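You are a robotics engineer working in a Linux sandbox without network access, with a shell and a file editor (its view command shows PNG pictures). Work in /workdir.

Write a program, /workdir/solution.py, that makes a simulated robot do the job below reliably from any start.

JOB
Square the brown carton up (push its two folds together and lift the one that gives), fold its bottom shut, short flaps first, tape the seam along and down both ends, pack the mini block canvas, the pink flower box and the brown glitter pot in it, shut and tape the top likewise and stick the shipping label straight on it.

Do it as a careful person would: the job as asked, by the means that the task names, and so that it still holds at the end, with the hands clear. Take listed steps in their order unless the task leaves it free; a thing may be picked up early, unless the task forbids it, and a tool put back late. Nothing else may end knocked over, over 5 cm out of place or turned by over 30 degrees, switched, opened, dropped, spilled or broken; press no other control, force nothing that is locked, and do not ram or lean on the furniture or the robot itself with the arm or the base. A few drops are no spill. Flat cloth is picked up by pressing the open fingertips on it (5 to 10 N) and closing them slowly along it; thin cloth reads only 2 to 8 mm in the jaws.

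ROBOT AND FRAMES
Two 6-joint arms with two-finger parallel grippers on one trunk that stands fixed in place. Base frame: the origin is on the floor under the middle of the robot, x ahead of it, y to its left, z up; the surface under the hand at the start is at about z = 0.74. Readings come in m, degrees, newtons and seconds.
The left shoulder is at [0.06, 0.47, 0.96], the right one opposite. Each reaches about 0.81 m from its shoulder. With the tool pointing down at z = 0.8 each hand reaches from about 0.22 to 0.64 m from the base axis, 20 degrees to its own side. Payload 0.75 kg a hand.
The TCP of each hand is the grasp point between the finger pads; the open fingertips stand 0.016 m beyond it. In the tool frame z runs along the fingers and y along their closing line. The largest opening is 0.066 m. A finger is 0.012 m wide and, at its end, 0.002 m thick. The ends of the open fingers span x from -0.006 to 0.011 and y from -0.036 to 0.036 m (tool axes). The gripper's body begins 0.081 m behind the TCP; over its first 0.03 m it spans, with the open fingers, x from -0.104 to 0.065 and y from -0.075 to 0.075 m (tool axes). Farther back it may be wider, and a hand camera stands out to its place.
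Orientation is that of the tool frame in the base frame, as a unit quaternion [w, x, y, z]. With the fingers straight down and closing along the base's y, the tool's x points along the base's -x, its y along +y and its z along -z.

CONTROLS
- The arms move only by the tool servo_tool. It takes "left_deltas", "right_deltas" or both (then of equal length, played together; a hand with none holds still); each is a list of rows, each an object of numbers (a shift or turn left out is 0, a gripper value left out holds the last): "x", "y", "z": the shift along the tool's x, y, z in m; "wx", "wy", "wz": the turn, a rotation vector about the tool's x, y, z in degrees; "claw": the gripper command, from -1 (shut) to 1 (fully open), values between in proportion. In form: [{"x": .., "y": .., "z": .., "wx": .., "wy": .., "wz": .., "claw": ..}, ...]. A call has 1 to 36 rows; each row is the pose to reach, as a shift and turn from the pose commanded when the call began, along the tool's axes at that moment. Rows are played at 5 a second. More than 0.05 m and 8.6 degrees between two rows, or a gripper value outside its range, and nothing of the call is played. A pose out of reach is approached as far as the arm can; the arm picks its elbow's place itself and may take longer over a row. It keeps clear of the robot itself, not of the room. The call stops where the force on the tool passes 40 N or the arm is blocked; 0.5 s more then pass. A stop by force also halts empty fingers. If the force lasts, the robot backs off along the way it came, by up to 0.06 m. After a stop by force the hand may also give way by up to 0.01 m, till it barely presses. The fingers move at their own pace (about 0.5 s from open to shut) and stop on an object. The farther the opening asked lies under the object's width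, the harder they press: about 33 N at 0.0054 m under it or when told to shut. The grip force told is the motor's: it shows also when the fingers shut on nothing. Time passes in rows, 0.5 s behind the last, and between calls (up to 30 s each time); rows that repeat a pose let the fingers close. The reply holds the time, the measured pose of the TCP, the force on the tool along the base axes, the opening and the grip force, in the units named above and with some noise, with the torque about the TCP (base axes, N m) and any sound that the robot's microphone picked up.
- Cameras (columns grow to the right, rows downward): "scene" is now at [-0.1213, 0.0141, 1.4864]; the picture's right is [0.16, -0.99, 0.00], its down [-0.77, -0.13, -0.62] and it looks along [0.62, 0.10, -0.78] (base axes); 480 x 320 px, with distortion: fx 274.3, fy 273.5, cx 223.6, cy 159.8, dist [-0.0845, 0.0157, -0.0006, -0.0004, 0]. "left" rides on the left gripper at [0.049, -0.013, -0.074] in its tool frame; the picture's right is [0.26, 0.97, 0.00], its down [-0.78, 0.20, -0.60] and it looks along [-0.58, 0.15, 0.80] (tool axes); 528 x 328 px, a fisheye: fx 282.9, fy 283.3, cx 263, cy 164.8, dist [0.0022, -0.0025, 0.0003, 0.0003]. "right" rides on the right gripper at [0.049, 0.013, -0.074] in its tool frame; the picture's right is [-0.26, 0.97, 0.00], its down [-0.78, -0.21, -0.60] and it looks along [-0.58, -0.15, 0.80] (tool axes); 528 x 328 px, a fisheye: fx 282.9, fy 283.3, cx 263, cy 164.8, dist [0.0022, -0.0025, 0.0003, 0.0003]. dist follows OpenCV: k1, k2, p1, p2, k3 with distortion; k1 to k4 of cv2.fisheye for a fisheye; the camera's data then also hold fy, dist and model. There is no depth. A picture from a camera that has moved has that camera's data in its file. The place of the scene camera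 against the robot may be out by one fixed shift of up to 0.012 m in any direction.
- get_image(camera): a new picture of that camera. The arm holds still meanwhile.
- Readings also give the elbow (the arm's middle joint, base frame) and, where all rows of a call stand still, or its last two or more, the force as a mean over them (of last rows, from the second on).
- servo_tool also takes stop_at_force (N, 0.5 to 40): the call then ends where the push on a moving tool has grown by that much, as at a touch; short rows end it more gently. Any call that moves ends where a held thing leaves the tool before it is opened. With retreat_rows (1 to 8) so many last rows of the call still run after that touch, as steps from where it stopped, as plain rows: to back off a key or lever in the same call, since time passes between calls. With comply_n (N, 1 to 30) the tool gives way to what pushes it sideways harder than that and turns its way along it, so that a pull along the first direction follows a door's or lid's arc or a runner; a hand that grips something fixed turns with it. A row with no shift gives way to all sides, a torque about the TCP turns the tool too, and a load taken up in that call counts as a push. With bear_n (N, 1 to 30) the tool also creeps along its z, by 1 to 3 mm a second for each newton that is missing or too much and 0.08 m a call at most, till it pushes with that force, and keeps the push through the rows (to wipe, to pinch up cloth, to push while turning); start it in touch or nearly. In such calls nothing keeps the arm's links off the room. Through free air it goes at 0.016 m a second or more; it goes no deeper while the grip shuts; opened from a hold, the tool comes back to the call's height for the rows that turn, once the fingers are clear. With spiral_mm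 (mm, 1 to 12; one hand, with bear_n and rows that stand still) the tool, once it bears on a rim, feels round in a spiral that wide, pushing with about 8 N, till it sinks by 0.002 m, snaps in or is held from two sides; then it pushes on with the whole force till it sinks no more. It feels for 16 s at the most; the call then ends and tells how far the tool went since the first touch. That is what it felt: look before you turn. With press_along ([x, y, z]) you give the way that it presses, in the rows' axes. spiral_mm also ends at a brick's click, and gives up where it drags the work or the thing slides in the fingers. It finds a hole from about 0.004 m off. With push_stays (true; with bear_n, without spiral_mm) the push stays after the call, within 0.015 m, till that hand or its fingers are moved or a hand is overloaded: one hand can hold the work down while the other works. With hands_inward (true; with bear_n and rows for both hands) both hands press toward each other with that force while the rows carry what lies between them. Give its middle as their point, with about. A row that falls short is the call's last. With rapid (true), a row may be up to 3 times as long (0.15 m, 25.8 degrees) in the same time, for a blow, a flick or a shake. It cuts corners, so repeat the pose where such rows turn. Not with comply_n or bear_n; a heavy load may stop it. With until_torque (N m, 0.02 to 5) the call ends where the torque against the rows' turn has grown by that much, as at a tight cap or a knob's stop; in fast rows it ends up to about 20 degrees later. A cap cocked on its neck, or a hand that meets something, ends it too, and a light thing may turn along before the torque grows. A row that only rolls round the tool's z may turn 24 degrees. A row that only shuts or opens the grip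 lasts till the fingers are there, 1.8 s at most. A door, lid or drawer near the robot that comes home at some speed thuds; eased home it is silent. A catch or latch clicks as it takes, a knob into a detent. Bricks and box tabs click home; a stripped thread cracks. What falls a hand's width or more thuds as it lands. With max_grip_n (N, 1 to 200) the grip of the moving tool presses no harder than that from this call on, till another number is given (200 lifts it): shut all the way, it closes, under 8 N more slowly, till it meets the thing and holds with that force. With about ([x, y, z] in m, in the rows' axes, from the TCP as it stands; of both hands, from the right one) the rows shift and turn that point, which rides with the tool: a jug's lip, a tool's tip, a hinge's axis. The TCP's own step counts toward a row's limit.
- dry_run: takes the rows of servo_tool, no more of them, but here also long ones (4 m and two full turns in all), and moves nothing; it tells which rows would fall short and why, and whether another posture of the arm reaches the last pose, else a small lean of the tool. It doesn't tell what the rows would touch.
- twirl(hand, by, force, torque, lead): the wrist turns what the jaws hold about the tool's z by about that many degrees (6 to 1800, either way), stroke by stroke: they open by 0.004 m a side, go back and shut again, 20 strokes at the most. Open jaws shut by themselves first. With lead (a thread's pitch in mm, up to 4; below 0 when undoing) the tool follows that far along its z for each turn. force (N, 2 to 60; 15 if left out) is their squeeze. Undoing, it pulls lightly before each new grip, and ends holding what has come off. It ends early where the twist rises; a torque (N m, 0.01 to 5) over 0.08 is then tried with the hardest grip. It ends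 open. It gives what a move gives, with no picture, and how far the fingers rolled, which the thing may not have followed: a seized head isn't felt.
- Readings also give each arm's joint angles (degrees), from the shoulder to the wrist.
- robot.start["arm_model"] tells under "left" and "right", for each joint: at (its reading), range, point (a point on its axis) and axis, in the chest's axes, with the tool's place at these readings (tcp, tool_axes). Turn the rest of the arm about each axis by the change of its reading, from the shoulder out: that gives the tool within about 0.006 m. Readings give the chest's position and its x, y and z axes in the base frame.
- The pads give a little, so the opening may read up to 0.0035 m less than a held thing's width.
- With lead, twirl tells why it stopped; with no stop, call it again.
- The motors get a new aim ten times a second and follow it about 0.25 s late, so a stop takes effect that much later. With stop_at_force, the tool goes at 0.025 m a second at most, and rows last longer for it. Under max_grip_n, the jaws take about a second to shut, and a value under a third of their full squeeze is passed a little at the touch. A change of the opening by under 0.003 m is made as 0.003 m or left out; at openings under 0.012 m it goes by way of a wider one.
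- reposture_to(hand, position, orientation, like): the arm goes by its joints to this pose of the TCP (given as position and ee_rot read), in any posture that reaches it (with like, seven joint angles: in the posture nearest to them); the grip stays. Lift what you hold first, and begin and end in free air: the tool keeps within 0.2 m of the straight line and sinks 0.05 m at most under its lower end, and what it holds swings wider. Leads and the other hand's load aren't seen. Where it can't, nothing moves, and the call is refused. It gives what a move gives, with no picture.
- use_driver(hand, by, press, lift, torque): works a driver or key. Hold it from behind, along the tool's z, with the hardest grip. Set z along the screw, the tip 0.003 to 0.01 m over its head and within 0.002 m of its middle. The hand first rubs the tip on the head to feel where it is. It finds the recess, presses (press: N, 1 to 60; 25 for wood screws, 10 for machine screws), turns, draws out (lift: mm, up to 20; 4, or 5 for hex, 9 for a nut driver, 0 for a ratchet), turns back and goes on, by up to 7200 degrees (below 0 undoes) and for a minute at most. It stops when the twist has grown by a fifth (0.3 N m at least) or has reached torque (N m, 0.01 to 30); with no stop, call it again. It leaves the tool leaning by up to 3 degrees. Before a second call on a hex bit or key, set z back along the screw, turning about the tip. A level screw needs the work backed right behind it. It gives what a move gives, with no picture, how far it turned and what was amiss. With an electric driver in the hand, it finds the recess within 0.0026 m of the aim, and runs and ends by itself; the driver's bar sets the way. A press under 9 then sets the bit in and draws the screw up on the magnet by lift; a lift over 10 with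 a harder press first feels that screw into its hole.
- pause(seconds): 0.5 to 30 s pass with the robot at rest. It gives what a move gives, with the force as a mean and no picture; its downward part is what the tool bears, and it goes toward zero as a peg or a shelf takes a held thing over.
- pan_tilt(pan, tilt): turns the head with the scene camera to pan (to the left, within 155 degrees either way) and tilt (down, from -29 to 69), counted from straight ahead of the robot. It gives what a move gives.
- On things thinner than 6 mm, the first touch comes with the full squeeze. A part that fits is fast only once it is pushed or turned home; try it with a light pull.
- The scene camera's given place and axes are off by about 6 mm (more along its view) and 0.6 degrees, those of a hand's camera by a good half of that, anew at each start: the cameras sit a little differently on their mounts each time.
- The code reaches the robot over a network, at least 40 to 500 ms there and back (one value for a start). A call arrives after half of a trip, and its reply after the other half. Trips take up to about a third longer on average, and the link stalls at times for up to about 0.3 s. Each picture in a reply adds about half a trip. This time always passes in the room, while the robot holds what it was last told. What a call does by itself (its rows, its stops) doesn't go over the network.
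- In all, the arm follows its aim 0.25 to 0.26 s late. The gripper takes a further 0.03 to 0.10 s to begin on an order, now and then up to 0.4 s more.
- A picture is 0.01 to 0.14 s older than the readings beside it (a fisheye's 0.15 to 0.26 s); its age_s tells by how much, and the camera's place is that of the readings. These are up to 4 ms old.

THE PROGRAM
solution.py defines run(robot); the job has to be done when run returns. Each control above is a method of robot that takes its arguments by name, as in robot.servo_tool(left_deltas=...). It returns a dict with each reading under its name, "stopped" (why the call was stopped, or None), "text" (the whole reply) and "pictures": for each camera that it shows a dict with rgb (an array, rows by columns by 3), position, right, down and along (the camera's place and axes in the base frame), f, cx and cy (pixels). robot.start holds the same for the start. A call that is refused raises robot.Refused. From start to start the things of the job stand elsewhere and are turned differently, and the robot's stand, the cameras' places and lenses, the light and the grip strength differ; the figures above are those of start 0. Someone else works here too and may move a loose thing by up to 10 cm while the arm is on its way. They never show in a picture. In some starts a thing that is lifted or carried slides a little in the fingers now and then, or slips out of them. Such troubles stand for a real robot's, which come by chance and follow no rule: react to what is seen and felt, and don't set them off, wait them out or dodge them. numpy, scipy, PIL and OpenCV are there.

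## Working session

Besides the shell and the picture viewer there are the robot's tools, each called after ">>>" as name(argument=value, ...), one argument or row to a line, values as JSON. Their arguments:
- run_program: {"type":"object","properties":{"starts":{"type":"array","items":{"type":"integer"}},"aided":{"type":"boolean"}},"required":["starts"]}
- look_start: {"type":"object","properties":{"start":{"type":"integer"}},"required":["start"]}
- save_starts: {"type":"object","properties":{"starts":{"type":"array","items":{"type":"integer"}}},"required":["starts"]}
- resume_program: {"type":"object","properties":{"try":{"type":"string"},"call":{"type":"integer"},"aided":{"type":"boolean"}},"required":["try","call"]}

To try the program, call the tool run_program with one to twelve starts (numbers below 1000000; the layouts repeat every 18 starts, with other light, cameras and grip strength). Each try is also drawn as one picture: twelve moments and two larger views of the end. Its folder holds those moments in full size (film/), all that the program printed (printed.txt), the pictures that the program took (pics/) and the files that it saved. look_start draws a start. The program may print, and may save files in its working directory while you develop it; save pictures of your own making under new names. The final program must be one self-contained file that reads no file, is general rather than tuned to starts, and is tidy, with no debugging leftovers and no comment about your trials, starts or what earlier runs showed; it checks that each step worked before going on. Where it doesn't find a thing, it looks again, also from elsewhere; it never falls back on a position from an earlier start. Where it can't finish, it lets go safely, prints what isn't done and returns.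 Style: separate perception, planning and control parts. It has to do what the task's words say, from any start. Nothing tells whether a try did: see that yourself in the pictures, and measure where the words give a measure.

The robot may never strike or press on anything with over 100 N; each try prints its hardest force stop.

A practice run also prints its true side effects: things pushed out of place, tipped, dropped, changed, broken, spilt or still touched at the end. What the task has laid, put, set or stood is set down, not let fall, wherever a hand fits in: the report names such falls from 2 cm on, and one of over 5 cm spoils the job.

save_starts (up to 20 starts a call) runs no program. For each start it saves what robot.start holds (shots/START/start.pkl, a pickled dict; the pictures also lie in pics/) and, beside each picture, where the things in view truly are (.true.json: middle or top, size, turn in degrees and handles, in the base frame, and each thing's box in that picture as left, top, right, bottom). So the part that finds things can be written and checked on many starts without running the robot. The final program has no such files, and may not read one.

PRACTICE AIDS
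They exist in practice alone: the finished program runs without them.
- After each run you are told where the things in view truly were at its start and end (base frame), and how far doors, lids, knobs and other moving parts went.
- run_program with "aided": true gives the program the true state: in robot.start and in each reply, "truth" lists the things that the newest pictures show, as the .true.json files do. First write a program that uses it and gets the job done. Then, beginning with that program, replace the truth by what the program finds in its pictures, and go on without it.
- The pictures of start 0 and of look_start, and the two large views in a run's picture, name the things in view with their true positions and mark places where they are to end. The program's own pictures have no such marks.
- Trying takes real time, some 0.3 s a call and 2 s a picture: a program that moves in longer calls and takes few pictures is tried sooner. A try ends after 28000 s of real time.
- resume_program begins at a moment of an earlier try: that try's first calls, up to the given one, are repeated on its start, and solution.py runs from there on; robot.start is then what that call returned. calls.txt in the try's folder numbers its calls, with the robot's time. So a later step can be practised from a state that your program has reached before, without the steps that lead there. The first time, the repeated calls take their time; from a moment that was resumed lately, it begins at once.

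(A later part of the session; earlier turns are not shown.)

```bash
cd /workdir; cat src/base.py src/bot.py
```

```text
import copy
import math
from collections import namedtuple
import numpy as np
import cv2
from scipy.spatial.transform import Rotation as Rot
from scipy.optimize import least_squares

HANDS = ("left", "right")
SIDE = {"left": 1.0, "right": -1.0}
X, Y, Z = np.eye(3)
ZERO = np.zeros(3)
Pose = namedtuple("Pose", "p R claw push", defaults=(None, ZERO))


def vec(*a):
    return np.array(a, float)


def unit(v):
    v = np.asarray(v, float)
    return v / (np.linalg.norm(v) + 1e-12)


def rot(axis, deg):
    return cv2.Rodrigues(unit(axis) * math.radians(deg))[0]


def rotvec(R):
    return Rot.from_matrix(R).as_rotvec()


def from_rotvec(w):
    return cv2.Rodrigues(np.asarray(w, float))[0]


def wrap(deg, period=360.0):
    return (deg + period / 2) % period - period / 2


def heading(deg):
    return vec(math.cos(math.radians(deg)), math.sin(math.radians(deg)), 0)


def frame(z, y):
    """Tool axes with the fingers along z, closing as nearly along y as they can."""
    z = unit(z)
    y = unit(np.asarray(y, float) - z * np.dot(y, z))
    return np.column_stack([np.cross(y, z), y, z])


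def tool(yaw, lean=0.0, roll=0.0):
    """Fingers leaning from straight down towards the heading yaw, rolled about themselves."""
    return rot(Z, yaw) @ rot(Y, -lean) @ np.diag([-1.0, 1.0, -1.0]) @ rot(Z, roll)


def pieces(a, b, step, turn):
    """Into how many steps the way between two poses has to be split."""
    angle = math.degrees(np.linalg.norm(rotvec(a[1].T @ b[1])))
    return max(1, math.ceil(max(np.linalg.norm(b[0] - a[0]) / step, angle / turn) - 0.01))


def between(a, b, t):
    return a[0] + (b[0] - a[0]) * t, a[1] @ from_rotvec(rotvec(a[1].T @ b[1]) * t)


def shifted(pose, by):
    return pose._replace(p=pose.p + by, push=ZERO)


def claw_for(gap):
    return gap / 0.033 - 1


def bearing(v):
    return math.degrees(math.atan2(v[1], v[0]))


class Kin:
    """Kinematics of one arm; joints are waist, shoulder, elbow, forearm roll, wrist bend, wrist roll."""
    UPPER, FORE, HAND = vec(0.05955, 0, 0.3), 0.3, 0.1998
    LOW = vec(-175, -104, 2, -175, -105, -175)
    HIGH = vec(175, 70, 178, 175, 126, 175)
    TOOL = np.array([[0, 0, 1.0], [0, 1, 0], [-1, 0, 0]])

    def __init__(self, hand):
        self.s = SIDE[hand]
        self.shoulder = vec(0.06, 0.47 * self.s, 0.96)

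    def chain(self, q):
        s = self.s
        R0 = rot(Z, -s * q[0])
        R1 = R0 @ rot(Y, q[1])
        elbow = self.shoulder + R1 @ self.UPPER
        R2 = R1 @ rot(Y, q[2] - 90)
        wrist = elbow + R2[:, 0] * self.FORE
        R3 = R2 @ rot(X, -s * q[3])
        R4 = R3 @ rot(Y, q[4])
        R5 = R4 @ rot(X, -s * q[5])
        axes = [-s * Z, R0[:, 1], R0[:, 1], -s * R2[:, 0], R3[:, 1], -s * R4[:, 0]]
        points = [self.shoulder, self.shoulder, elbow, wrist, wrist, wrist]
        return wrist + R5[:, 0] * self.HAND, R5 @ self.TOOL, np.array(points), np.array(axes)

    def fk(self, q):
        return self.chain(q)[:2]

    def jacobian(self, q):
        p, _, points, axes = self.chain(q)
        return np.vstack([np.cross(axes, p - points).T, axes.T])

    def ik(self, p, R, near=None):
        """Joint angles for a pose, and by how many degrees they stay inside their ranges."""
        s = self.s
        w = p - R[:, 2] * self.HAND - self.shoulder
        r, d, a = math.hypot(w[0], w[1]), np.linalg.norm(w), np.linalg.norm(self.UPPER)
        off = math.degrees(math.atan2(self.UPPER[0], self.UPPER[2]))
        c1 = (a * a + d * d - self.FORE ** 2) / (2 * a * d)
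        c2 = (d * d - a * a - self.FORE ** 2) / (2 * a * self.FORE)
        q0 = -s * math.degrees(math.atan2(w[1], w[0]))
        q1 = math.degrees(math.atan2(r, w[2]) - math.acos(np.clip(c1, -1, 1))) - off
        q2 = math.degrees(math.acos(np.clip(c2, -1, 1))) + off
        M = (rot(Z, -s * q0) @ rot(Y, q1 + q2 - 90)).T @ R @ self.TOOL.T
        b = math.degrees(math.acos(np.clip(M[0, 0], -1, 1)))
        a3 = math.degrees(math.atan2(M[1, 0], -M[2, 0]))
        a5 = math.degrees(math.atan2(M[0, 1], M[0, 2]))
        options = [vec(q0, q1, q2, wrap(-s * a3 + k), b * (1 - k / 90), wrap(-s * a5 + k)) for k in (0, 180)]
        if near is None:
            q = min(options, key=lambda o: abs(o[3]))
        else:
            for o in options:
                o[[3, 5]] = near[[3, 5]] + wrap(o[[3, 5]] - near[[3, 5]])
            q = min(options, key=lambda o: np.abs(o - near).sum())
        return q, self.margin(q) - 500 * max(0.0, c2 - 1)

    def margin(self, q):
        return min((q - self.LOW).min(), (self.HIGH - q).min(), q[2] - 20)

    def weight(self, q):
        """The torque of the arm's own weight on each joint."""
        p, _, points, axes = self.chain(q)
        links = [(0.8, (points[1] + points[2]) / 2, 2), (0.7, (points[2] + points[3]) / 2, 4), (0.9, (points[3] + p) / 2, 5)]
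        return sum((np.cross(c - points, -9.81 * m * Z) * axes).sum(1) * (np.arange(6) < n) for m, c, n in links)


class View:
    """One picture with its lens and place."""

    def __init__(self, pic):
        self.rgb = np.asarray(pic["rgb"])
        self.p = np.array(pic["position"], float)
        u, _, vt = np.linalg.svd(np.column_stack([pic["right"], pic["down"], pic["along"]]))
        self.R = u @ vt
        self.f = vec(pic["f"], pic.get("fy", pic["f"]))
        self.c = vec(pic["cx"], pic["cy"])
        self.dist = np.array(pic.get("dist", np.zeros(5)), float)
        self.fisheye = pic.get("model") == "fisheye"

    def placed(self, p, R):
        view = copy.copy(self)
        view.p, view.R = p, R
        return view

    def moved(self, x):
        """The same picture with the camera shifted by x[:3] and turned by x[3:] (base axes)."""
        return self.placed(self.p + x[:3], from_rotvec(x[3:]) @ self.R)

    def on_hand(self, kin, q, offset, mount):
        """The same picture from a hand whose joints and camera mount are off by so much."""
        (p0, R0), (p, R) = kin.fk(q), kin.fk(q + offset)
        return self.placed(p + R @ (R0.T @ (self.p - p0) + mount[:3]), R @ from_rotvec(mount[3:]) @ R0.T @ self.R)

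    def project(self, P):
        P = np.asarray(P, float)
        c = (P.reshape(-1, 3) - self.p) @ self.R
        k = self.dist
        if self.fisheye:
            r = np.hypot(c[:, 0], c[:, 1]) + 1e-12
            t = np.arctan2(r, c[:, 2])
            t2 = t * t
            xy = c[:, :2] * (t * (1 + t2 * (k[0] + t2 * (k[1] + t2 * (k[2] + t2 * k[3])))) / r)[:, None]
        else:
            x, y = (c[:, :2] / np.maximum(c[:, 2:], 1e-3)).T
            r2 = np.minimum(x * x + y * y, 2.5)
            g = 1 + r2 * (k[0] + r2 * (k[1] + r2 * k[4]))
            xy = np.column_stack([x * g + 2 * k[2] * x * y + k[3] * (r2 + 2 * x * x),
                                  y * g + k[2] * (r2 + 2 * y * y) + 2 * k[3] * x * y])
        return (xy * self.f + self.c).reshape(P.shape[:-1] + (2,))

    def rays(self, uv):
        uv = np.asarray(uv, float)
        K = np.array([[self.f[0], 0, self.c[0]], [0, self.f[1], self.c[1]], [0, 0, 1]])
        pts = uv.reshape(-1, 1, 2)
        undo = cv2.fisheye.undistortPoints if self.fisheye else cv2.undistortPoints
        xy = undo(pts, K, self.dist).reshape(-1, 2)
        d = np.column_stack([xy, np.ones(len(xy))]) @ self.R.T
        return (d / np.linalg.norm(d, axis=1, keepdims=True)).reshape(uv.shape[:-1] + (3,))

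    def on_plane(self, uv, level, normal=Z):
        d = self.rays(uv)
        return self.p + d * ((level - self.p @ normal) / (d @ normal))[..., None]
class Unreachable(Exception):
    pass


class Bot:
    """Moves the hands through true poses in the base frame, making up for the give, sag and friction of the joints."""
    GIVE = vec(0.8, 0.29, 0.3, 1.0, 1.3, 5.4)
    SAG = vec(0, 0.156, 0.12, 0.6, 0.45, 0)
    FRICTION = vec(0.17, 0.08, 0.33, 0.15, 0.17, 0.12)
    LOADED_FRICTION = vec(0, 0.1, 0, 0, 0, 0)

    def __init__(self, robot):
        self.robot = robot
        self.now = dict(robot.start)
        self.kin = {h: Kin(h) for h in HANDS}
        self.offset = {h: np.zeros(6) for h in HANDS}
        self.mount = {h: np.zeros(6) for h in HANDS}
        self.head = np.zeros(6)
        self.heard = ""
        self.command, self.goal, self.slide, self.push, self.burden = {}, {}, {}, {}, {}
        for h in HANDS:
            self.carry(h)
            self.resync(h)

    def carry(self, hand, weight=0.0, centre=ZERO, contact=ZERO):
        """Tells what the hand holds: its weight, its centre and the point that pushes (tool axes)."""
        self.burden[hand] = weight, centre, contact

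    def told(self, hand):
        w, x, y, z = self.now[hand + "_ee_rot"]
        return np.array(self.now[hand + "_position"], float), Rot.from_quat([x, y, z, w]).as_matrix()

    def joints(self, hand):
        near = np.array(self.now[hand + "_joint angles"], float)[[0, 1, 3, 4, 5, 6]]
        q = self.kin[hand].ik(*self.told(hand), near)[0]
        return q if np.abs(q - near).max() < 0.5 else near

    def read(self, hand):
        return Pose(*self.kin[hand].fk(self.joints(hand) + self.offset[hand]))

    def aimed_joints(self, hand):
        return self.goal[hand] + self.offset[hand]

    def aim(self, hand):
        return Pose(*self.kin[hand].fk(self.aimed_joints(hand)), None, self.push[hand])

    def force(self, hand):
        return np.array(self.now[hand + "_ft_force"], float)

    def gap(self, hand):
        return self.now[hand + "_finger_gap"]

    def resync(self, hand):
        """Works out the commanded joint angles from the readings and the load on the motors."""
        q = self.joints(hand)
        _, _, points, axes = self.kin[hand].chain(q)
        load = np.r_[np.cross(axes, points[3] - points)[:3] @ self.force(hand), axes[3:] @ self.now[hand + "_ft_torque"]]
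        self.command[hand] = q - self.GIVE * load - self.SAG * self.kin[hand].weight(q)
        self.goal[hand], self.slide[hand], self.push[hand] = q, np.zeros(6), ZERO

    def commands(self, hand, track):
        """For each row: the joint command, its goal, the way the joints slide and the push."""
        last, slide, out = self.goal[hand], self.slide[hand], []
        held, centre, contact = self.burden[hand]
        for q, _, push in track:
            q = q - self.offset[hand]
            p, R, points, axes = self.kin[hand].chain(q)
            effort = np.cross(axes, p + R @ contact - points) @ push + np.cross(axes, p + R @ centre - points) @ Z * held
            weight = self.kin[hand].weight(q)
            slide, last = np.clip(slide + (q - last) / 0.2, -1, 1), q
            friction = slide * (self.FRICTION + self.LOADED_FRICTION * abs(weight))
            out.append((q - self.SAG * weight + self.GIVE * effort + friction, q, slide, push))
        return out

    def call(self, name, **arguments):
        reply = getattr(self.robot, name)(**arguments)
        self.heard += "".join(line for line in reply["text"].splitlines() if line.startswith("heard"))
        self.now.update(reply)

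    def look(self, camera):
        self.call("get_image", camera=camera)
        view = View(self.now["pictures"][camera])
        if camera == "scene":
            return view.moved(self.head)
        return view.on_hand(self.kin[camera], self.joints(camera), self.offset[camera], self.mount[camera])

    def play(self, tracks, **options):
        """tracks: hand -> (true joint angles, claw, push) for each row. Returns why it stopped, or None."""
        commands = {h: self.commands(h, t) for h, t in tracks.items()}
        poses = {h: [self.kin[h].fk(c[0]) for c in commands[h]] for h in tracks}
        n, i = len(next(iter(tracks.values()))), 0
        while i < n:
            origin = {h: self.kin[h].fk(self.command[h]) for h in tracks}
            rows, j = {h: [] for h in tracks}, i
            while j < n and len(rows[next(iter(tracks))]) < 32:
                if j > i and any(np.linalg.norm(rotvec(origin[h][1].T @ poses[h][j][1])) > 2.0 for h in tracks):
                    break
                legs = {h: (poses[h][j - 1] if j > i else origin[h], poses[h][j]) for h in tracks}
                parts = max(pieces(a, b, 0.049, 8.4) for a, b in legs.values())
                for h, (a, b) in legs.items():
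                    rows[h] += [self.row(origin[h], between(a, b, (k + 1) / parts), tracks[h][j][1]) for k in range(parts)]
                j += 1
            self.call("servo_tool", **{h + "_deltas": r for h, r in rows.items()}, **options)
            if self.now["stopped"] or "out of reach" in self.now["text"]:
                for h in HANDS if self.now["stopped"] else tracks:
                    self.resync(h)
                self.now["stopped"] = self.now["stopped"] or "a row fell short"
                return self.now["stopped"]
            for h in tracks:
                self.command[h], self.goal[h], self.slide[h], self.push[h] = commands[h][j - 1]
            i = j
        return None

    @staticmethod
    def row(origin, pose, claw):
        values = np.r_[origin[1].T @ (pose[0] - origin[0]), np.degrees(rotvec(origin[1].T @ pose[1]))]
        row = dict(zip(("x", "y", "z", "wx", "wy", "wz"), map(float, values)))
        return row if claw is None else dict(row, claw=float(claw))

    def solve(self, hand, pose, near):
        q, margin = self.kin[hand].ik(pose[0], pose[1], near)
        if self.kin[hand].margin(q - self.offset[hand]) < 1.0 or margin < -8:
            raise Unreachable(f"the {hand} hand does not reach {np.round(pose[0], 3)} (joints {np.round(q)})")
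        return q

    def move(self, step=0.027, turn=6.0, hold=0, options=None, **ways):
        """ways: hand -> pose or list of poses, joined by straight lines; both hands pass their n-th poses together."""
        ways = {h: [self.aim(h)] + (w if isinstance(w, list) else [w]) for h, w in ways.items()}
        tracks = {h: [] for h in ways}
        last = {h: self.aimed_joints(h) for h in ways}
        for k in range(1, len(next(iter(ways.values())))):
            n = max(max(pieces(w[k - 1], w[k], step, turn), math.ceil(np.linalg.norm(w[k].push - w[k - 1].push) / 3))
                    for w in ways.values())
            t, dt = 0.0, 1 / n
            while t < 1 - 1e-6:
                u = min(t + dt, 1.0)
                q = {h: self.solve(h, between(w[k - 1], w[k], u), last[h]) for h, w in ways.items()}
                if max(np.abs(q[h] - last[h]).max() for h in ways) > 10 and dt > 0.1 / n:
                    dt /= 2
                    continue
                for h, w in ways.items():
                    tracks[h].append((q[h], w[k].claw, w[k - 1].push * (1 - u) + w[k].push * u))
                last, t, dt = q, u, min(2 * dt, 1 / n)
        for track in tracks.values():
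            track += [track[-1]] * hold
        return self.play(tracks, **(options or {}))

    def grip(self, hand, claw, rows=3, **options):
        return self.play({hand: [(self.aimed_joints(hand), claw, self.push[hand])] * rows}, **options)

    def posture(self, hand, poses):
        """Joint angles at the first pose from which all the poses can be passed best, and their margin."""
        kin, best = self.kin[hand], []
        first = kin.ik(*poses[0][:2])[0]
        for q in (first, vec(*first[:3], wrap(first[3] + 180), -first[4], wrap(first[5] + 180))):
            track, worst = [q], 1e3
            for a, b in zip(poses[:1] + poses, poses):
                n = pieces(a, b, 0.02, 5)
                for t in np.arange(1, n + 1) / n:
                    q, margin = kin.ik(*between(a, b, t), track[-1])
                    margin = min(margin, kin.margin(q - self.offset[hand]))
                    worst = min(worst, margin, 45 - np.abs(q - track[-1]).max())
                    track.append(q)
            best.append((min(worst, 15) - 0.01 * np.abs(track[1] - self.aimed_joints(hand)).max(), worst, track[1]))
        _, margin, q = max(best, key=lambda o: o[0])
        return q, margin

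    @staticmethod
    def joint_line(start, end):
        """A line between two postures on which the forearm rolls only while the wrist is bent."""
        t = np.linspace(0, 1, 41)[:, None]
        line = start + (end - start) * t
        if np.abs(line[:, 4]).max() < 20 and abs(end[3] - start[3]) > 10:
            line[:, 4] += np.copysign(25, line[20, 4]) * np.sin(np.pi * t[:, 0])
        rolled = np.cumsum(np.clip(np.abs(line[:, 4]) - 6, 0.01, 20) * (t[:, 0] > 0))
        lag = (rolled / rolled[-1] - t[:, 0]) * (end[3] - start[3])
        line[:, 3] += lag
        line[:, 5] = np.clip(line[:, 5] - lag, -172, 172)
        line[[0, -1]] = start, end
        return line

    def travel(self, **goals):
        """Goes by the joints, through free air; goals: hand -> (joint angles, claw)."""
        lines = {h: self.joint_line(self.aimed_joints(h), q) for h, (q, _) in goals.items()}
        cost = np.full(40, 0.01)
        for h, line in lines.items():
            poses = [self.kin[h].fk(q) for q in line]
            for k, (a, b) in enumerate(zip(poses, poses[1:])):
                cost[k] = max(cost[k], np.linalg.norm(b[0] - a[0]) / 0.04, np.abs(line[k + 1] - line[k]).max() / 8,
                              np.degrees(np.linalg.norm(rotvec(a[1].T @ b[1]))) / 7.5)
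        spent = np.r_[0, np.cumsum(cost)]
        marks = np.linspace(0, spent[-1], math.ceil(spent[-1]) + 1)[1:]
        return self.play({h: [(vec(*(np.interp(m, spent, j) for j in line.T)), goals[h][1], ZERO) for m in marks]
                          for h, line in lines.items()})

    def approach(self, **ways):
        """Travels to the first poses of these ways, in postures that suit the whole of them."""
        goals = {}
        for h, poses in ways.items():
            q, margin = self.posture(h, poses)
            if margin < 3:
                raise Unreachable(f"the {h} hand cannot go its way from {np.round(poses[0][0], 3)} ({margin:.0f})")
            goals[h] = q, poses[0].claw
        return self.travel(**goals)
```

```bash
cd /workdir; cat exp/dbg.py exp/gun.py exp/box.py
```

```text
import pickle, builtins
np.set_printoptions(precision=3, suppress=True, linewidth=200)
_LOG = open("log.txt", "w")
def print(*a):
    builtins.print(*a, file=_LOG, flush=True)
def st(b, tag="", hands=HANDS):
    s = f"[{tag}] t={b.now['time']} n={getattr(b.robot,'n',0)}" + (f" STOP={b.now['stopped'][:90]}" if b.now['stopped'] else "")
    for h in hands:
        p, R = b.read(h)[:2]; a = b.aim(h)
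        s += f" | {h[0]} p{p} e{np.round((p-a[0])*1000)} r{np.round(np.degrees(rotvec(R@a[1].T)),1)} F{b.force(h)} g{b.gap(h)}"
    print(s,b.heard); b.heard=''
def tr(b, keys=("carton",)):
    out = []
    for t in b.now.get("truth", []):
        if any(k in t["name"] for k in keys) and 'leaflet' not in t['name'] and 'inside' not in t['name']:
            n = t["name"].replace("brown carton", "").replace(" flap","").replace("bottom","B").replace("top","T")
            if "now" in t: out.append(f"{n}={t['now']:.0f}")
            else: out.append(f"{n}@{t.get('centre', t.get('top'))} y{t.get('yaw')} t{t.get('tilt')}")
    print("   ", ";".join(sorted(out)))
def truth(b, name):
    for t in b.now.get("truth", []):
        if t["name"] == name: return t
class Rec:
    """wraps the robot, records all replies"""
    def __init__(self, robot):
        self.r = robot; self.start = robot.start; self.Refused = robot.Refused; self.log = []; self.bot = None
        self.f = open("rec.pkl", "wb"); self.n = 0
        pickle.dump(("start", {}, robot.start), self.f)
    def __getattr__(self, name):
        fn = getattr(self.r, name)
        def call(**k):
            out = fn(**k); self.n += 1
            pickle.dump((name, k, out), self.f); self.f.flush()
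            return out
        return call
    def note(self, *a):
        pickle.dump(("note", {}, a), self.f); self.f.flush()

CAL={0:{'left':[1.68,0.79,-0.61,-5.86,0.04,-0.13,-2.79,2.72,3.59,-0.51,-0.17,-0.01],'right':[0.4,0.65,-1.22,-1.56,2.09,4.56,0.28,2.88,1.43,0.19,0.01,0]},
9:{'left':[-0.91,-0.98,1.13,2.56,-0.78,0.87,-2.02,-0.87,-0.46,0.02,-0.24,0.01],'right':[0.63,-0.28,0.62,-1.14,-1.45,-2.31,-4.31,0.33,-2.78,-0.19,0.05,-0.02]}}
def mkbot(robot,start=9):
    b=Bot(Rec(robot))
    for h in HANDS:
        x=np.array(CAL[start][h]); b.offset[h]=x[:6]; b.mount[h]=np.r_[x[6:9]/1000,np.radians(x[9:])]
    return b
def see(b,*cams,keys=("carton",)):
    T={}
    for c in cams:
        b.look(c); T.update({t['name']:t for t in b.now.get('truth',[])})
    b.now['truth']=list(T.values()); tr(b,keys)
def snd(b):
    for l in b.now['text'].split('\n'):
        if not l.startswith(('left','right','chest','head','time','truth')): print('   TXT',l[:200])
def tip(p,R,off,claw=None,push=ZERO): return Pose(p-R@vec(*off),R,claw,push)
def fake(b): return b.robot.r.__class__.__name__=='Fake'
def ang(b,cam='scene'):
    if fake(b): return 90
    b.look(cam); c=truth(b,'brown carton'); w=truth(b,'brown carton left wall') or truth(b,'brown carton back wall')
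    print('    wall',w and w['now'],c and (c['centre'],c['yaw'],c['tilt'])); return w and (w['now'] if 'left' in w['name'] else 180-w['now'])
_play=Bot.play
def _logged(self,tracks,**o):
    s=_play(self,tracks,**o)
    if not s and hasattr(self.robot,'note'):
        for h in tracks: self.robot.note('joint',h,self.command[h],self.goal[h],self.slide[h],self.joints(h),self.force(h),self.gap(h),self.push[h],self.burden[h])
    return s
Bot.play=_logged
_approach=Bot.approach
def _appr(self,**ways):
    try: return _approach(self,**ways)
    except Unreachable:
        for h,poses in ways.items():
            kin=self.kin[h]; first=kin.ik(*poses[0][:2])[0]
            if self.posture(h,poses)[1]>=3: continue
            for q in (first, vec(*first[:3], wrap(first[3] + 180), -first[4], wrap(first[5] + 180))):
                s=h
                for a,b in zip(poses[:1]+poses,poses):
                    for t in np.linspace(0,1,12): q,m=kin.ik(*between(a,b,t),q)
                    s+=' '+str(q.round().astype(int).tolist()).replace(' ','')
                builtins.print(s)
        raise
Bot.approach=_appr
ROLLER=vec(.140,-.051,0); GRIP=vec(-.046,-.0165,-.0085); GLEAN=35; GCOM=vec(.03,-.005,0); GW=4.0
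def gunpose(roller,back,tilt,gz,push=ZERO):
    gz=unit(gz); gx0=-unit(back); G=np.column_stack([gx0,np.cross(gz,gx0),gz])@rot(Z,-tilt)
    return Pose(roller+G@(GRIP-ROLLER), G@tool(0,GLEAN),None,push)
def campose(h,eye,at,roll=0):
    d=unit(at-eye); s=SIDE[h]
    yaw=math.degrees(math.atan2(d[1],d[0])); lean=math.degrees(math.acos(-d[2]))
    R=tool(yaw,lean,roll); c=unit(vec(-.42,.14*s,.9)); ax=np.cross(c,Z)
    R=R@rot(ax,math.degrees(math.acos(c[2])))
    return Pose(eye-R@vec(.049,-.013*s,-.074),R)
def holdgun(b):
    T=tool(0,GLEAN).T; b.carry('right',GW,T@(GCOM-GRIP),T@(ROLLER-GRIP))
def truegun(b):
    if fake(b): return vec(.464,-.511,.769),10
    for cam in ('right','scene'):
        b.look(cam); g=truth(b,'red tape gun')
        if g: return np.array(g['centre']),g['yaw']
    return vec(.464,-.511,.769),10
def inhand(b):
    if fake(b): return ZERO
    c,_=truegun(b); P=b.read('right'); d=-(tool(0,GLEAN)@P.R.T@(c-P.p))-GRIP; print('   in hand',np.round(d*1000)); return d
def takegun(b,lift=.1):
    b.approach(right=[Pose(vec(.40,-.54,.90),tool(10,35),.6)])
    for k in range(4):
        c,yaw=truegun(b); G=rot(Z,yaw); h=c+G@GRIP; R=tool(yaw,GLEAN)
        b.move(right=Pose(h+Z*.05,R,.6))
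        b.move(right=Pose(h,R),step=.015,hold=2)
        b.grip('right',-1,4,max_grip_n=200); holdgun(b)
        s=b.move(right=Pose(h+Z*lift,R),step=.015); st(b,'lift',['right'])
        if not s:
            d=inhand(b)
            if np.abs(d).max()<.005: return
            b.move(right=Pose(h+Z*max(d[2],0),R),step=.012)
        b.carry('right'); b.grip('right',.6,3); b.move(right=Pose(h+Z*.12,R))
    raise Exception('no gun')
def gunframe(b):
    """origin and axes of the gun in the tool frame, from truth"""
    if fake(b): return -tool(0,28).T@GRIP,tool(0,28).T
    for cam in ('right','scene'):
        b.look(cam); g=truth(b,'red tape gun')
        if g: break
    P=b.read('right'); c=P.R.T@(g['centre']-P.p); d=P.R.T@(np.array(g['centre'])-g['handles'][0])
    lean=math.degrees(math.atan2(d[2],-d[0])); G=tool(0,lean).T
    print('   gun lean',round(lean,1),'tcp',np.round(-G.T@c*1000)); return c,G
def rollpose(F,roller,back,tilt,gz,push=ZERO):
    c,Gt=F; gx0=-unit(back); G=np.column_stack([gx0,np.cross(gz,gx0),gz])@rot(Z,-tilt); R=G@Gt.T
    return Pose(roller-R@(c+Gt@ROLLER),R,None,push)
LOCAL={'':(0,-.08175,0),' back wall':(0,.08175,0),' left wall':(.11175,0,0),' right wall':(-.11175,0,0)}
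PIV={}
for e,u in (('bottom',-1),('top',1)):
    PIV.update({f' front {e} flap':(0,-.08175,u*.0555),f' back {e} flap':(0,.08175,u*.0555),f' left {e} flap':(.11175,0,u*.052),f' right {e} flap':(-.11175,0,u*.052)})
def truebox(b,cams=('scene',),keys=('carton',)):
    if fake(b) and hasattr(b,'expect'): return b.expect
    T={}
    for c in cams:
        b.look(c); T.update({t['name']:t for t in b.now.get('truth',[])})
    A,B=[],[]; s=''
    for n,t in sorted(T.items()):
        k=n.replace('brown carton','')
        if k in LOCAL: A.append(LOCAL[k]); B.append(t['centre'])
        if k in PIV: A.append(PIV[k]); B.append(t['pivot'])
        if 'now' in t: s+=f" {''.join(w[0] if w!='bottom' else 'B' for w in k.split())}={t['now']:.0f}"
    A,B=np.array(A),np.array(B)
    M=Rot.align_vectors(B-B.mean(0),A-A.mean(0))[0].as_matrix(); c=B.mean(0)-M@A.mean(0)
    print('    box',c,'a',M[:,0],'u',M[:,2],'res',round(np.abs(A@M.T+c-B).max(),4),s, [t for n,t in T.items() if 'tape' in n and 'gun' not in n])
    b.now['truth']=list(T.values())
    return c,M
both=lambda f: {h:f(h) for h in HANDS}
def level(M):
    return unit(M[:,0]*vec(1,1,0))
def square(b,A,e,goal,ge):
    """A: middle of the left fold; e: direction to the right fold"""
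    gl,gr=.005,.0155
    OL,OR=(.002,-gl/2-.002,.014),(.002,gr/2+.002,.014)
    yaw=lambda e: bearing(e)+90
    L=lambda A,e,d,z,lean=30: tip(vec(*(A+e*d)[:2],z),rot(Z,yaw(e))@rot(X,-lean)@tool(0),OL,claw_for(gl))
    RR=lambda A,e,d,z,lean=30: tip(vec(*(A+e*d)[:2],z),rot(Z,yaw(e))@rot(X,lean)@tool(0),OR,claw_for(gr))
    def arc(A,e,th,push,lean=30,radial=False):
        a=math.radians(th); p=vec(.22+.16*math.cos(a),.16*math.sin(a)); p=p-unit(p-vec(.22*radial,0))*push
        return RR(A,e,p[0],.7435+p[1],lean)
    b.move(left=L(A,e,-.01,.80),right=RR(A,e,.39,.80))
    b.move(left=L(A,e,-.007,.7465),right=RR(A,e,.387,.7495),step=.015,hold=2); st(b,'down')
    b.move(left=L(A,e,.008,.7465),right=RR(A,e,.355,.7505),step=.004,hold=2); st(b,'sq')
    b.move(left=[L(A,e,.008,.7465)]*2,right=[RR(A,e,.352,.765),RR(A,e,.35,.785)],step=.005,hold=2); st(b,'lift')
    assert ang(b)>6
    l,r=[],[]
    for th in np.arange(20,96,5):
        t=np.clip((th-30)/50,0,1); At=A+(goal-A)*t; et=unit(e+(ge-e)*t)
        l.append(L(At,et,.004,np.interp(th,[20,30,80,95],[.750,.759,.759,.754]),np.interp(th,[55,85],[30,42]))); r.append(arc(At,et,th,.012))
    b.move(left=l,right=r,step=.012,hold=2); st(b,'open')
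    assert ang(b)>70
    A,e=goal,ge; b.expect=(A+e*.11+vec(.025,0,.8235),np.column_stack([-e,Z,np.cross(-e,Z)]))
    b.move(right=arc(A,e,100,.010,radial=True),step=.008)
    P=b.aim('left'); b.move(left=[shifted(P,-e*.04+Z*.04),shifted(P,-e*.16+Z*.18)])
    lean=lambda t: np.interp(t,[100,140],[30,10])
    b.move(right=[arc(A,e,t,.008,lean(t),True) for t in np.arange(100,141,4)],step=.012,hold=3); st(b,'over',['right']); ang(b)
    b.move(right=[arc(A,e,t,-.003,lean(t),True) for t in np.arange(140,99,-4)]+[arc(A,e,90,-.03,30,True)],step=.012,hold=1); st(b,'back',['right']); ang(b)
    b.move(right=shifted(b.aim('right'),e*.08+Z*.03))
def hug(c,M,at,side,off,force,x):
    """x: direction of the hand camera"""
    a=M[:,0]*side; z=unit(-a+x*(.3 if side<0 else .1)); R=frame(z,np.cross(z,x))
    return Pose(c+M@vec(0,*at)+a*(.1135+off)-R@vec(.002,0,.016),R,1,-a*force)
def turn1(b,goal,ga):
    c,M=truebox(b); a=level(M); M=np.column_stack([a,Z,np.cross(a,Z)]); c=vec(c[0],c[1]-.004,.8235)
    P=lambda c,M,off,F=0: {h:hug(c,M,(.035,0),SIDE[h],off,F,M[:,2]) for h in HANDS}
    dy=wrap(bearing(ga)-bearing(a)); S=(-.004,7)
    way=[P(c+Z*.06,M,.05),P(c,M,.02),P(c,M,0),P(c,M,*S)]
    for t in np.linspace(0,1,10):
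        Mt=rot(Z,dy*t)@rot(a,90*t)@M; ct=c+(goal-c)*t; ct[2]=.74+.03+.0835*abs(Mt[2,1])+.1355*abs(Mt[2,2])
        way.append(P(ct,Mt,*S))
    ct[2]=.8755; b.expect=(ct,Mt); way+=[P(ct,Mt,*S),P(ct,Mt,0),P(ct,Mt,.02),P(ct+Z*.01,Mt,.025)]
    W=lambda i,j: {h:[w[h] for w in way[i:j]] for h in HANDS}
    b.approach(**W(0,99)); st(b,'appr')
    b.move(**W(1,2),hold=1); b.move(**W(2,4),step=.006,hold=2); st(b,'hug'); truebox(b)
    b.move(**W(4,5),step=.01); b.move(**W(5,14),step=.02,turn=5,hold=2); st(b,'turned'); truebox(b)
    b.move(**W(14,15),step=.006,hold=2); st(b,'set')
    b.move(**W(15,17),step=.008); b.move(**W(17,18)); st(b,'free')
def shorts(b,top,wait,H=.8755+.052):
    c,M=truebox(b); a=level(M); hd=bearing(a)
    def P(h,th,r=.062,lean=45,off=.002,F=0):
        s=SIDE[h]; t=math.radians(th); d=-a*s*math.sin(t)+Z*math.cos(t); o=a*s*math.cos(t)+Z*math.sin(t)
        p=vec(c[0],c[1],H)+a*s*.11175+d*r+o*off
        return tip(p,tool(hd+90+90*s,lean),(np.interp(th,[20,70],[-.003,.0065]),0,.016),1,-o*F*min(1,th/20))
    b.approach(**both(lambda h:[P(h,0,off=.03),P(h,45),P(h,90),P(h,140,.03,30)])); st(b,'appr')
    rr=lambda t: np.interp(t,[70,120],[.062,.04]); ll=lambda t:np.interp(t,[90,135,155],[45,30,22])
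    b.move(**both(lambda h:[P(h,t,rr(t),ll(t),F=.28/rr(t)) for t in range(0,top+1,5)]),step=.01,hold=2); st(b,top); truebox(b)
    for w in wait:
        b.move(**both(lambda h:P(h,top,rr(top),ll(top),F=.28/rr(top))),step=.01)
        b.call('pause',seconds=w); truebox(b)
        b.move(**both(lambda h:[P(h,t,rr(t),ll(t)) for t in range(top,49,-10)]),step=.01,hold=2); st(b,'rel'); truebox(b)
    b.move(**both(lambda h:shifted(b.aim(h),a*SIDE[h]*.08+Z*.06)))
def longs(b,H=.8755+.0555):
    c,M=truebox(b); a=level(M); f=np.cross(a,Z); hd=bearing(a); o=vec(c[0],c[1],H)
    def P(h,th,r=.062,off=.002,F=0):
        s=SIDE[h]; t=math.radians(th); d=-f*s*math.sin(t)+Z*math.cos(t); out=f*s*math.cos(t)+Z*math.sin(t)
        p=o+f*s*.08175+d*r+out*off; F=-out*F*min(1,th/20)
        if h=='right': return tip(p+a*.03,tool(hd-90,45),(np.interp(th,[20,70],[-.003,.0065]),0,.016),1,F)
        return tip(p+a*.03,tool(hd+180-10,62),(0.003,0,.014),-1,F)
    b.approach(left=[shifted(P('left',0,off=.035),a*.09+Z*.03),P('left',0,off=.035),P('left',90)],right=[shifted(P('right',0,off=.04),Z*.06),P('right',0),P('right',90)]); st(b,'appr')
    b.move(**both(lambda h:P(h,0,off=.025))); st(b,'ready')
    for t0 in (0,45):
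        b.move(**both(lambda h:[P(h,t,F=5) for t in range(t0,min(t0+46,86),5)]),step=.008,hold=2); st(b,t0+45); truebox(b)
    b.move(**both(lambda h:[P(h,t) for t in range(80,29,-10)]),step=.01,hold=2); st(b,'rel'); truebox(b)
    b.move(right=shifted(b.aim('right'),-f*.05-a*.1+Z*.08),left=shifted(b.aim('left'),f*.02+a*.05+Z*.08))
def press(b,TOP=.9345,s=.07):
    c,M=truebox(b); a=level(M); o=vec(c[0],c[1],TOP)
    L=lambda z,F=0: tip(o+a*s+Z*z,tool(bearing(a)+180,55),(.0065,0,.016),1,-Z*F)
    b.approach(left=[L(.10),L(0)]); b.move(left=L(.055))
    b.move(left=[L(.02,5),L(0,13)],step=.008,hold=2); st(b,'pressed',['left']); truebox(b)
    return L
def pinch(b,H=.8755+.052,gap=.011,wait=3):
    b.move(left=shifted(b.aim('left'),vec(-.03,.14,0)))
    for s in (-1,1):
        c,M=truebox(b); a=level(M); hd=bearing(a); o=vec(c[0],c[1],H); R=tool(hd-90,8)
        P=lambda g,z: tip(o+a*s*(.11175+np.interp(g,[.04,.066],[.004,.013])-g/2)+np.cross(a,Z)*.01+Z*z,R,(.002,0,.015),claw_for(g))
        if s<0: b.approach(right=[P(.066,.12),P(.066,-.028),P(.006,-.028)])
        b.move(right=[P(.066,.12),P(.066,.03)]); b.move(right=P(.066,-.03),step=.01,hold=1); st(b,'down',['right'])
        b.move(right=[P(g,-.03) for g in np.linspace(.06,gap,8)],hold=3); st(b,'shut',['right']); b.call('pause',seconds=wait); truebox(b)
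        b.move(right=[P(g,-.025) for g in np.linspace(gap+.005,.066,6)]+[P(.066,.03),P(.066,.12)],step=.02)
    truebox(b)
def park(b,*hands):
    P={'left':Pose(vec(.30,.22,.98),tool(-45,25),1),'right':Pose(vec(.36,-.46,1.0),tool(0,20),1)}
    b.approach(**{h:[P[h]] for h in hands})
def putgun(b,c=vec(.464,-.511,.769),yaw=10):
    G=rot(Z,yaw); h=c+G@GRIP; R=tool(yaw,GLEAN); holdgun(b)
    b.approach(right=[Pose(h+Z*.14,R),Pose(h,R)]); st(b,'over',['right'])
    b.move(right=Pose(h+Z*.02,R),step=.02); b.carry('right'); b.move(right=Pose(h,R),step=.006,hold=2); st(b,'down',['right'])
    b.grip('right',.6,3); b.move(right=Pose(h+Z*.12,R)); see(b,'right',keys=('gun',))
def hug2(c,M,at,side,off,force,x,pitch):
    a=M[:,0]*side; t=math.radians(pitch); z=-a*math.cos(t)+x*math.sin(t); R=frame(z,np.cross(z,x))
    return Pose(c+M@vec(0,*at)+a*(.1135+off)-R@vec(.002,0,.016),R,1,-a*force)
def flip(b,goal,ga):
    c,M=truebox(b); a=level(M); M=np.column_stack([a,np.cross(-Z,a),-Z]); c=vec(c[0],c[1],.8755)
    def P(c,M,t,off,F=0):
        a=M[:,0]; L=hug2(c,M,(0,.012),1,off,F,rot(a,25)@-M[:,2],np.interp(t,[0,.2,.5,1],[-20,-10,0,25]))
        return dict(left=L,right=tip(c+M[:,2]*.012-a*(.1135+off),tool(bearing(a)-20,68),(.002,0,.014),-1,a*F))
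    dy=wrap(bearing(ga)-bearing(a)); S=(-.004,7)
    way=[P(c+Z*.08,M,0,.05),P(c,M,0,.02),P(c,M,0,0),P(c,M,0,*S)]
    for t in np.linspace(0,1,19):
        Mt=rot(Z,dy*t-(bearing(a)+dy*t-98)*math.sin(math.pi*t))@rot(a,180*t)@M; ct=c+(goal-c)*t; ct[2]=.74+.03+.0835*abs(Mt[2,1])+max(-.1355*Mt[2,2],.059*Mt[2,2])
        way.append(P(ct,Mt,t,*S))
    ct[2]=.799; b.expect=(ct,Mt); way+=[P(ct,Mt,1,*S),P(ct,Mt,1,0),P(ct,Mt,1,.02),P(ct+Z*.12,Mt,1,.04)]
    W=lambda i,j: {h:[w[h] for w in way[i:j]] for h in HANDS}
    b.approach(**W(0,99)); st(b,'appr')
    b.move(**W(1,2),hold=1); b.move(**W(2,4),step=.006,hold=2); st(b,'hug'); truebox(b)
    b.move(**W(4,5),step=.01); truebox(b); b.move(**W(5,9),step=.02,turn=5); truebox(b); b.move(**W(9,14),step=.02,turn=5,hold=2); st(b,'half'); truebox(b)
    b.move(**W(14,23),step=.02,turn=5,hold=2); st(b,'turned'); truebox(b)
    b.move(**W(23,24),step=.006,hold=2); st(b,'set')
    b.move(**W(24,26),step=.008); b.move(**W(26,27)); st(b,'free'); truebox(b)
```

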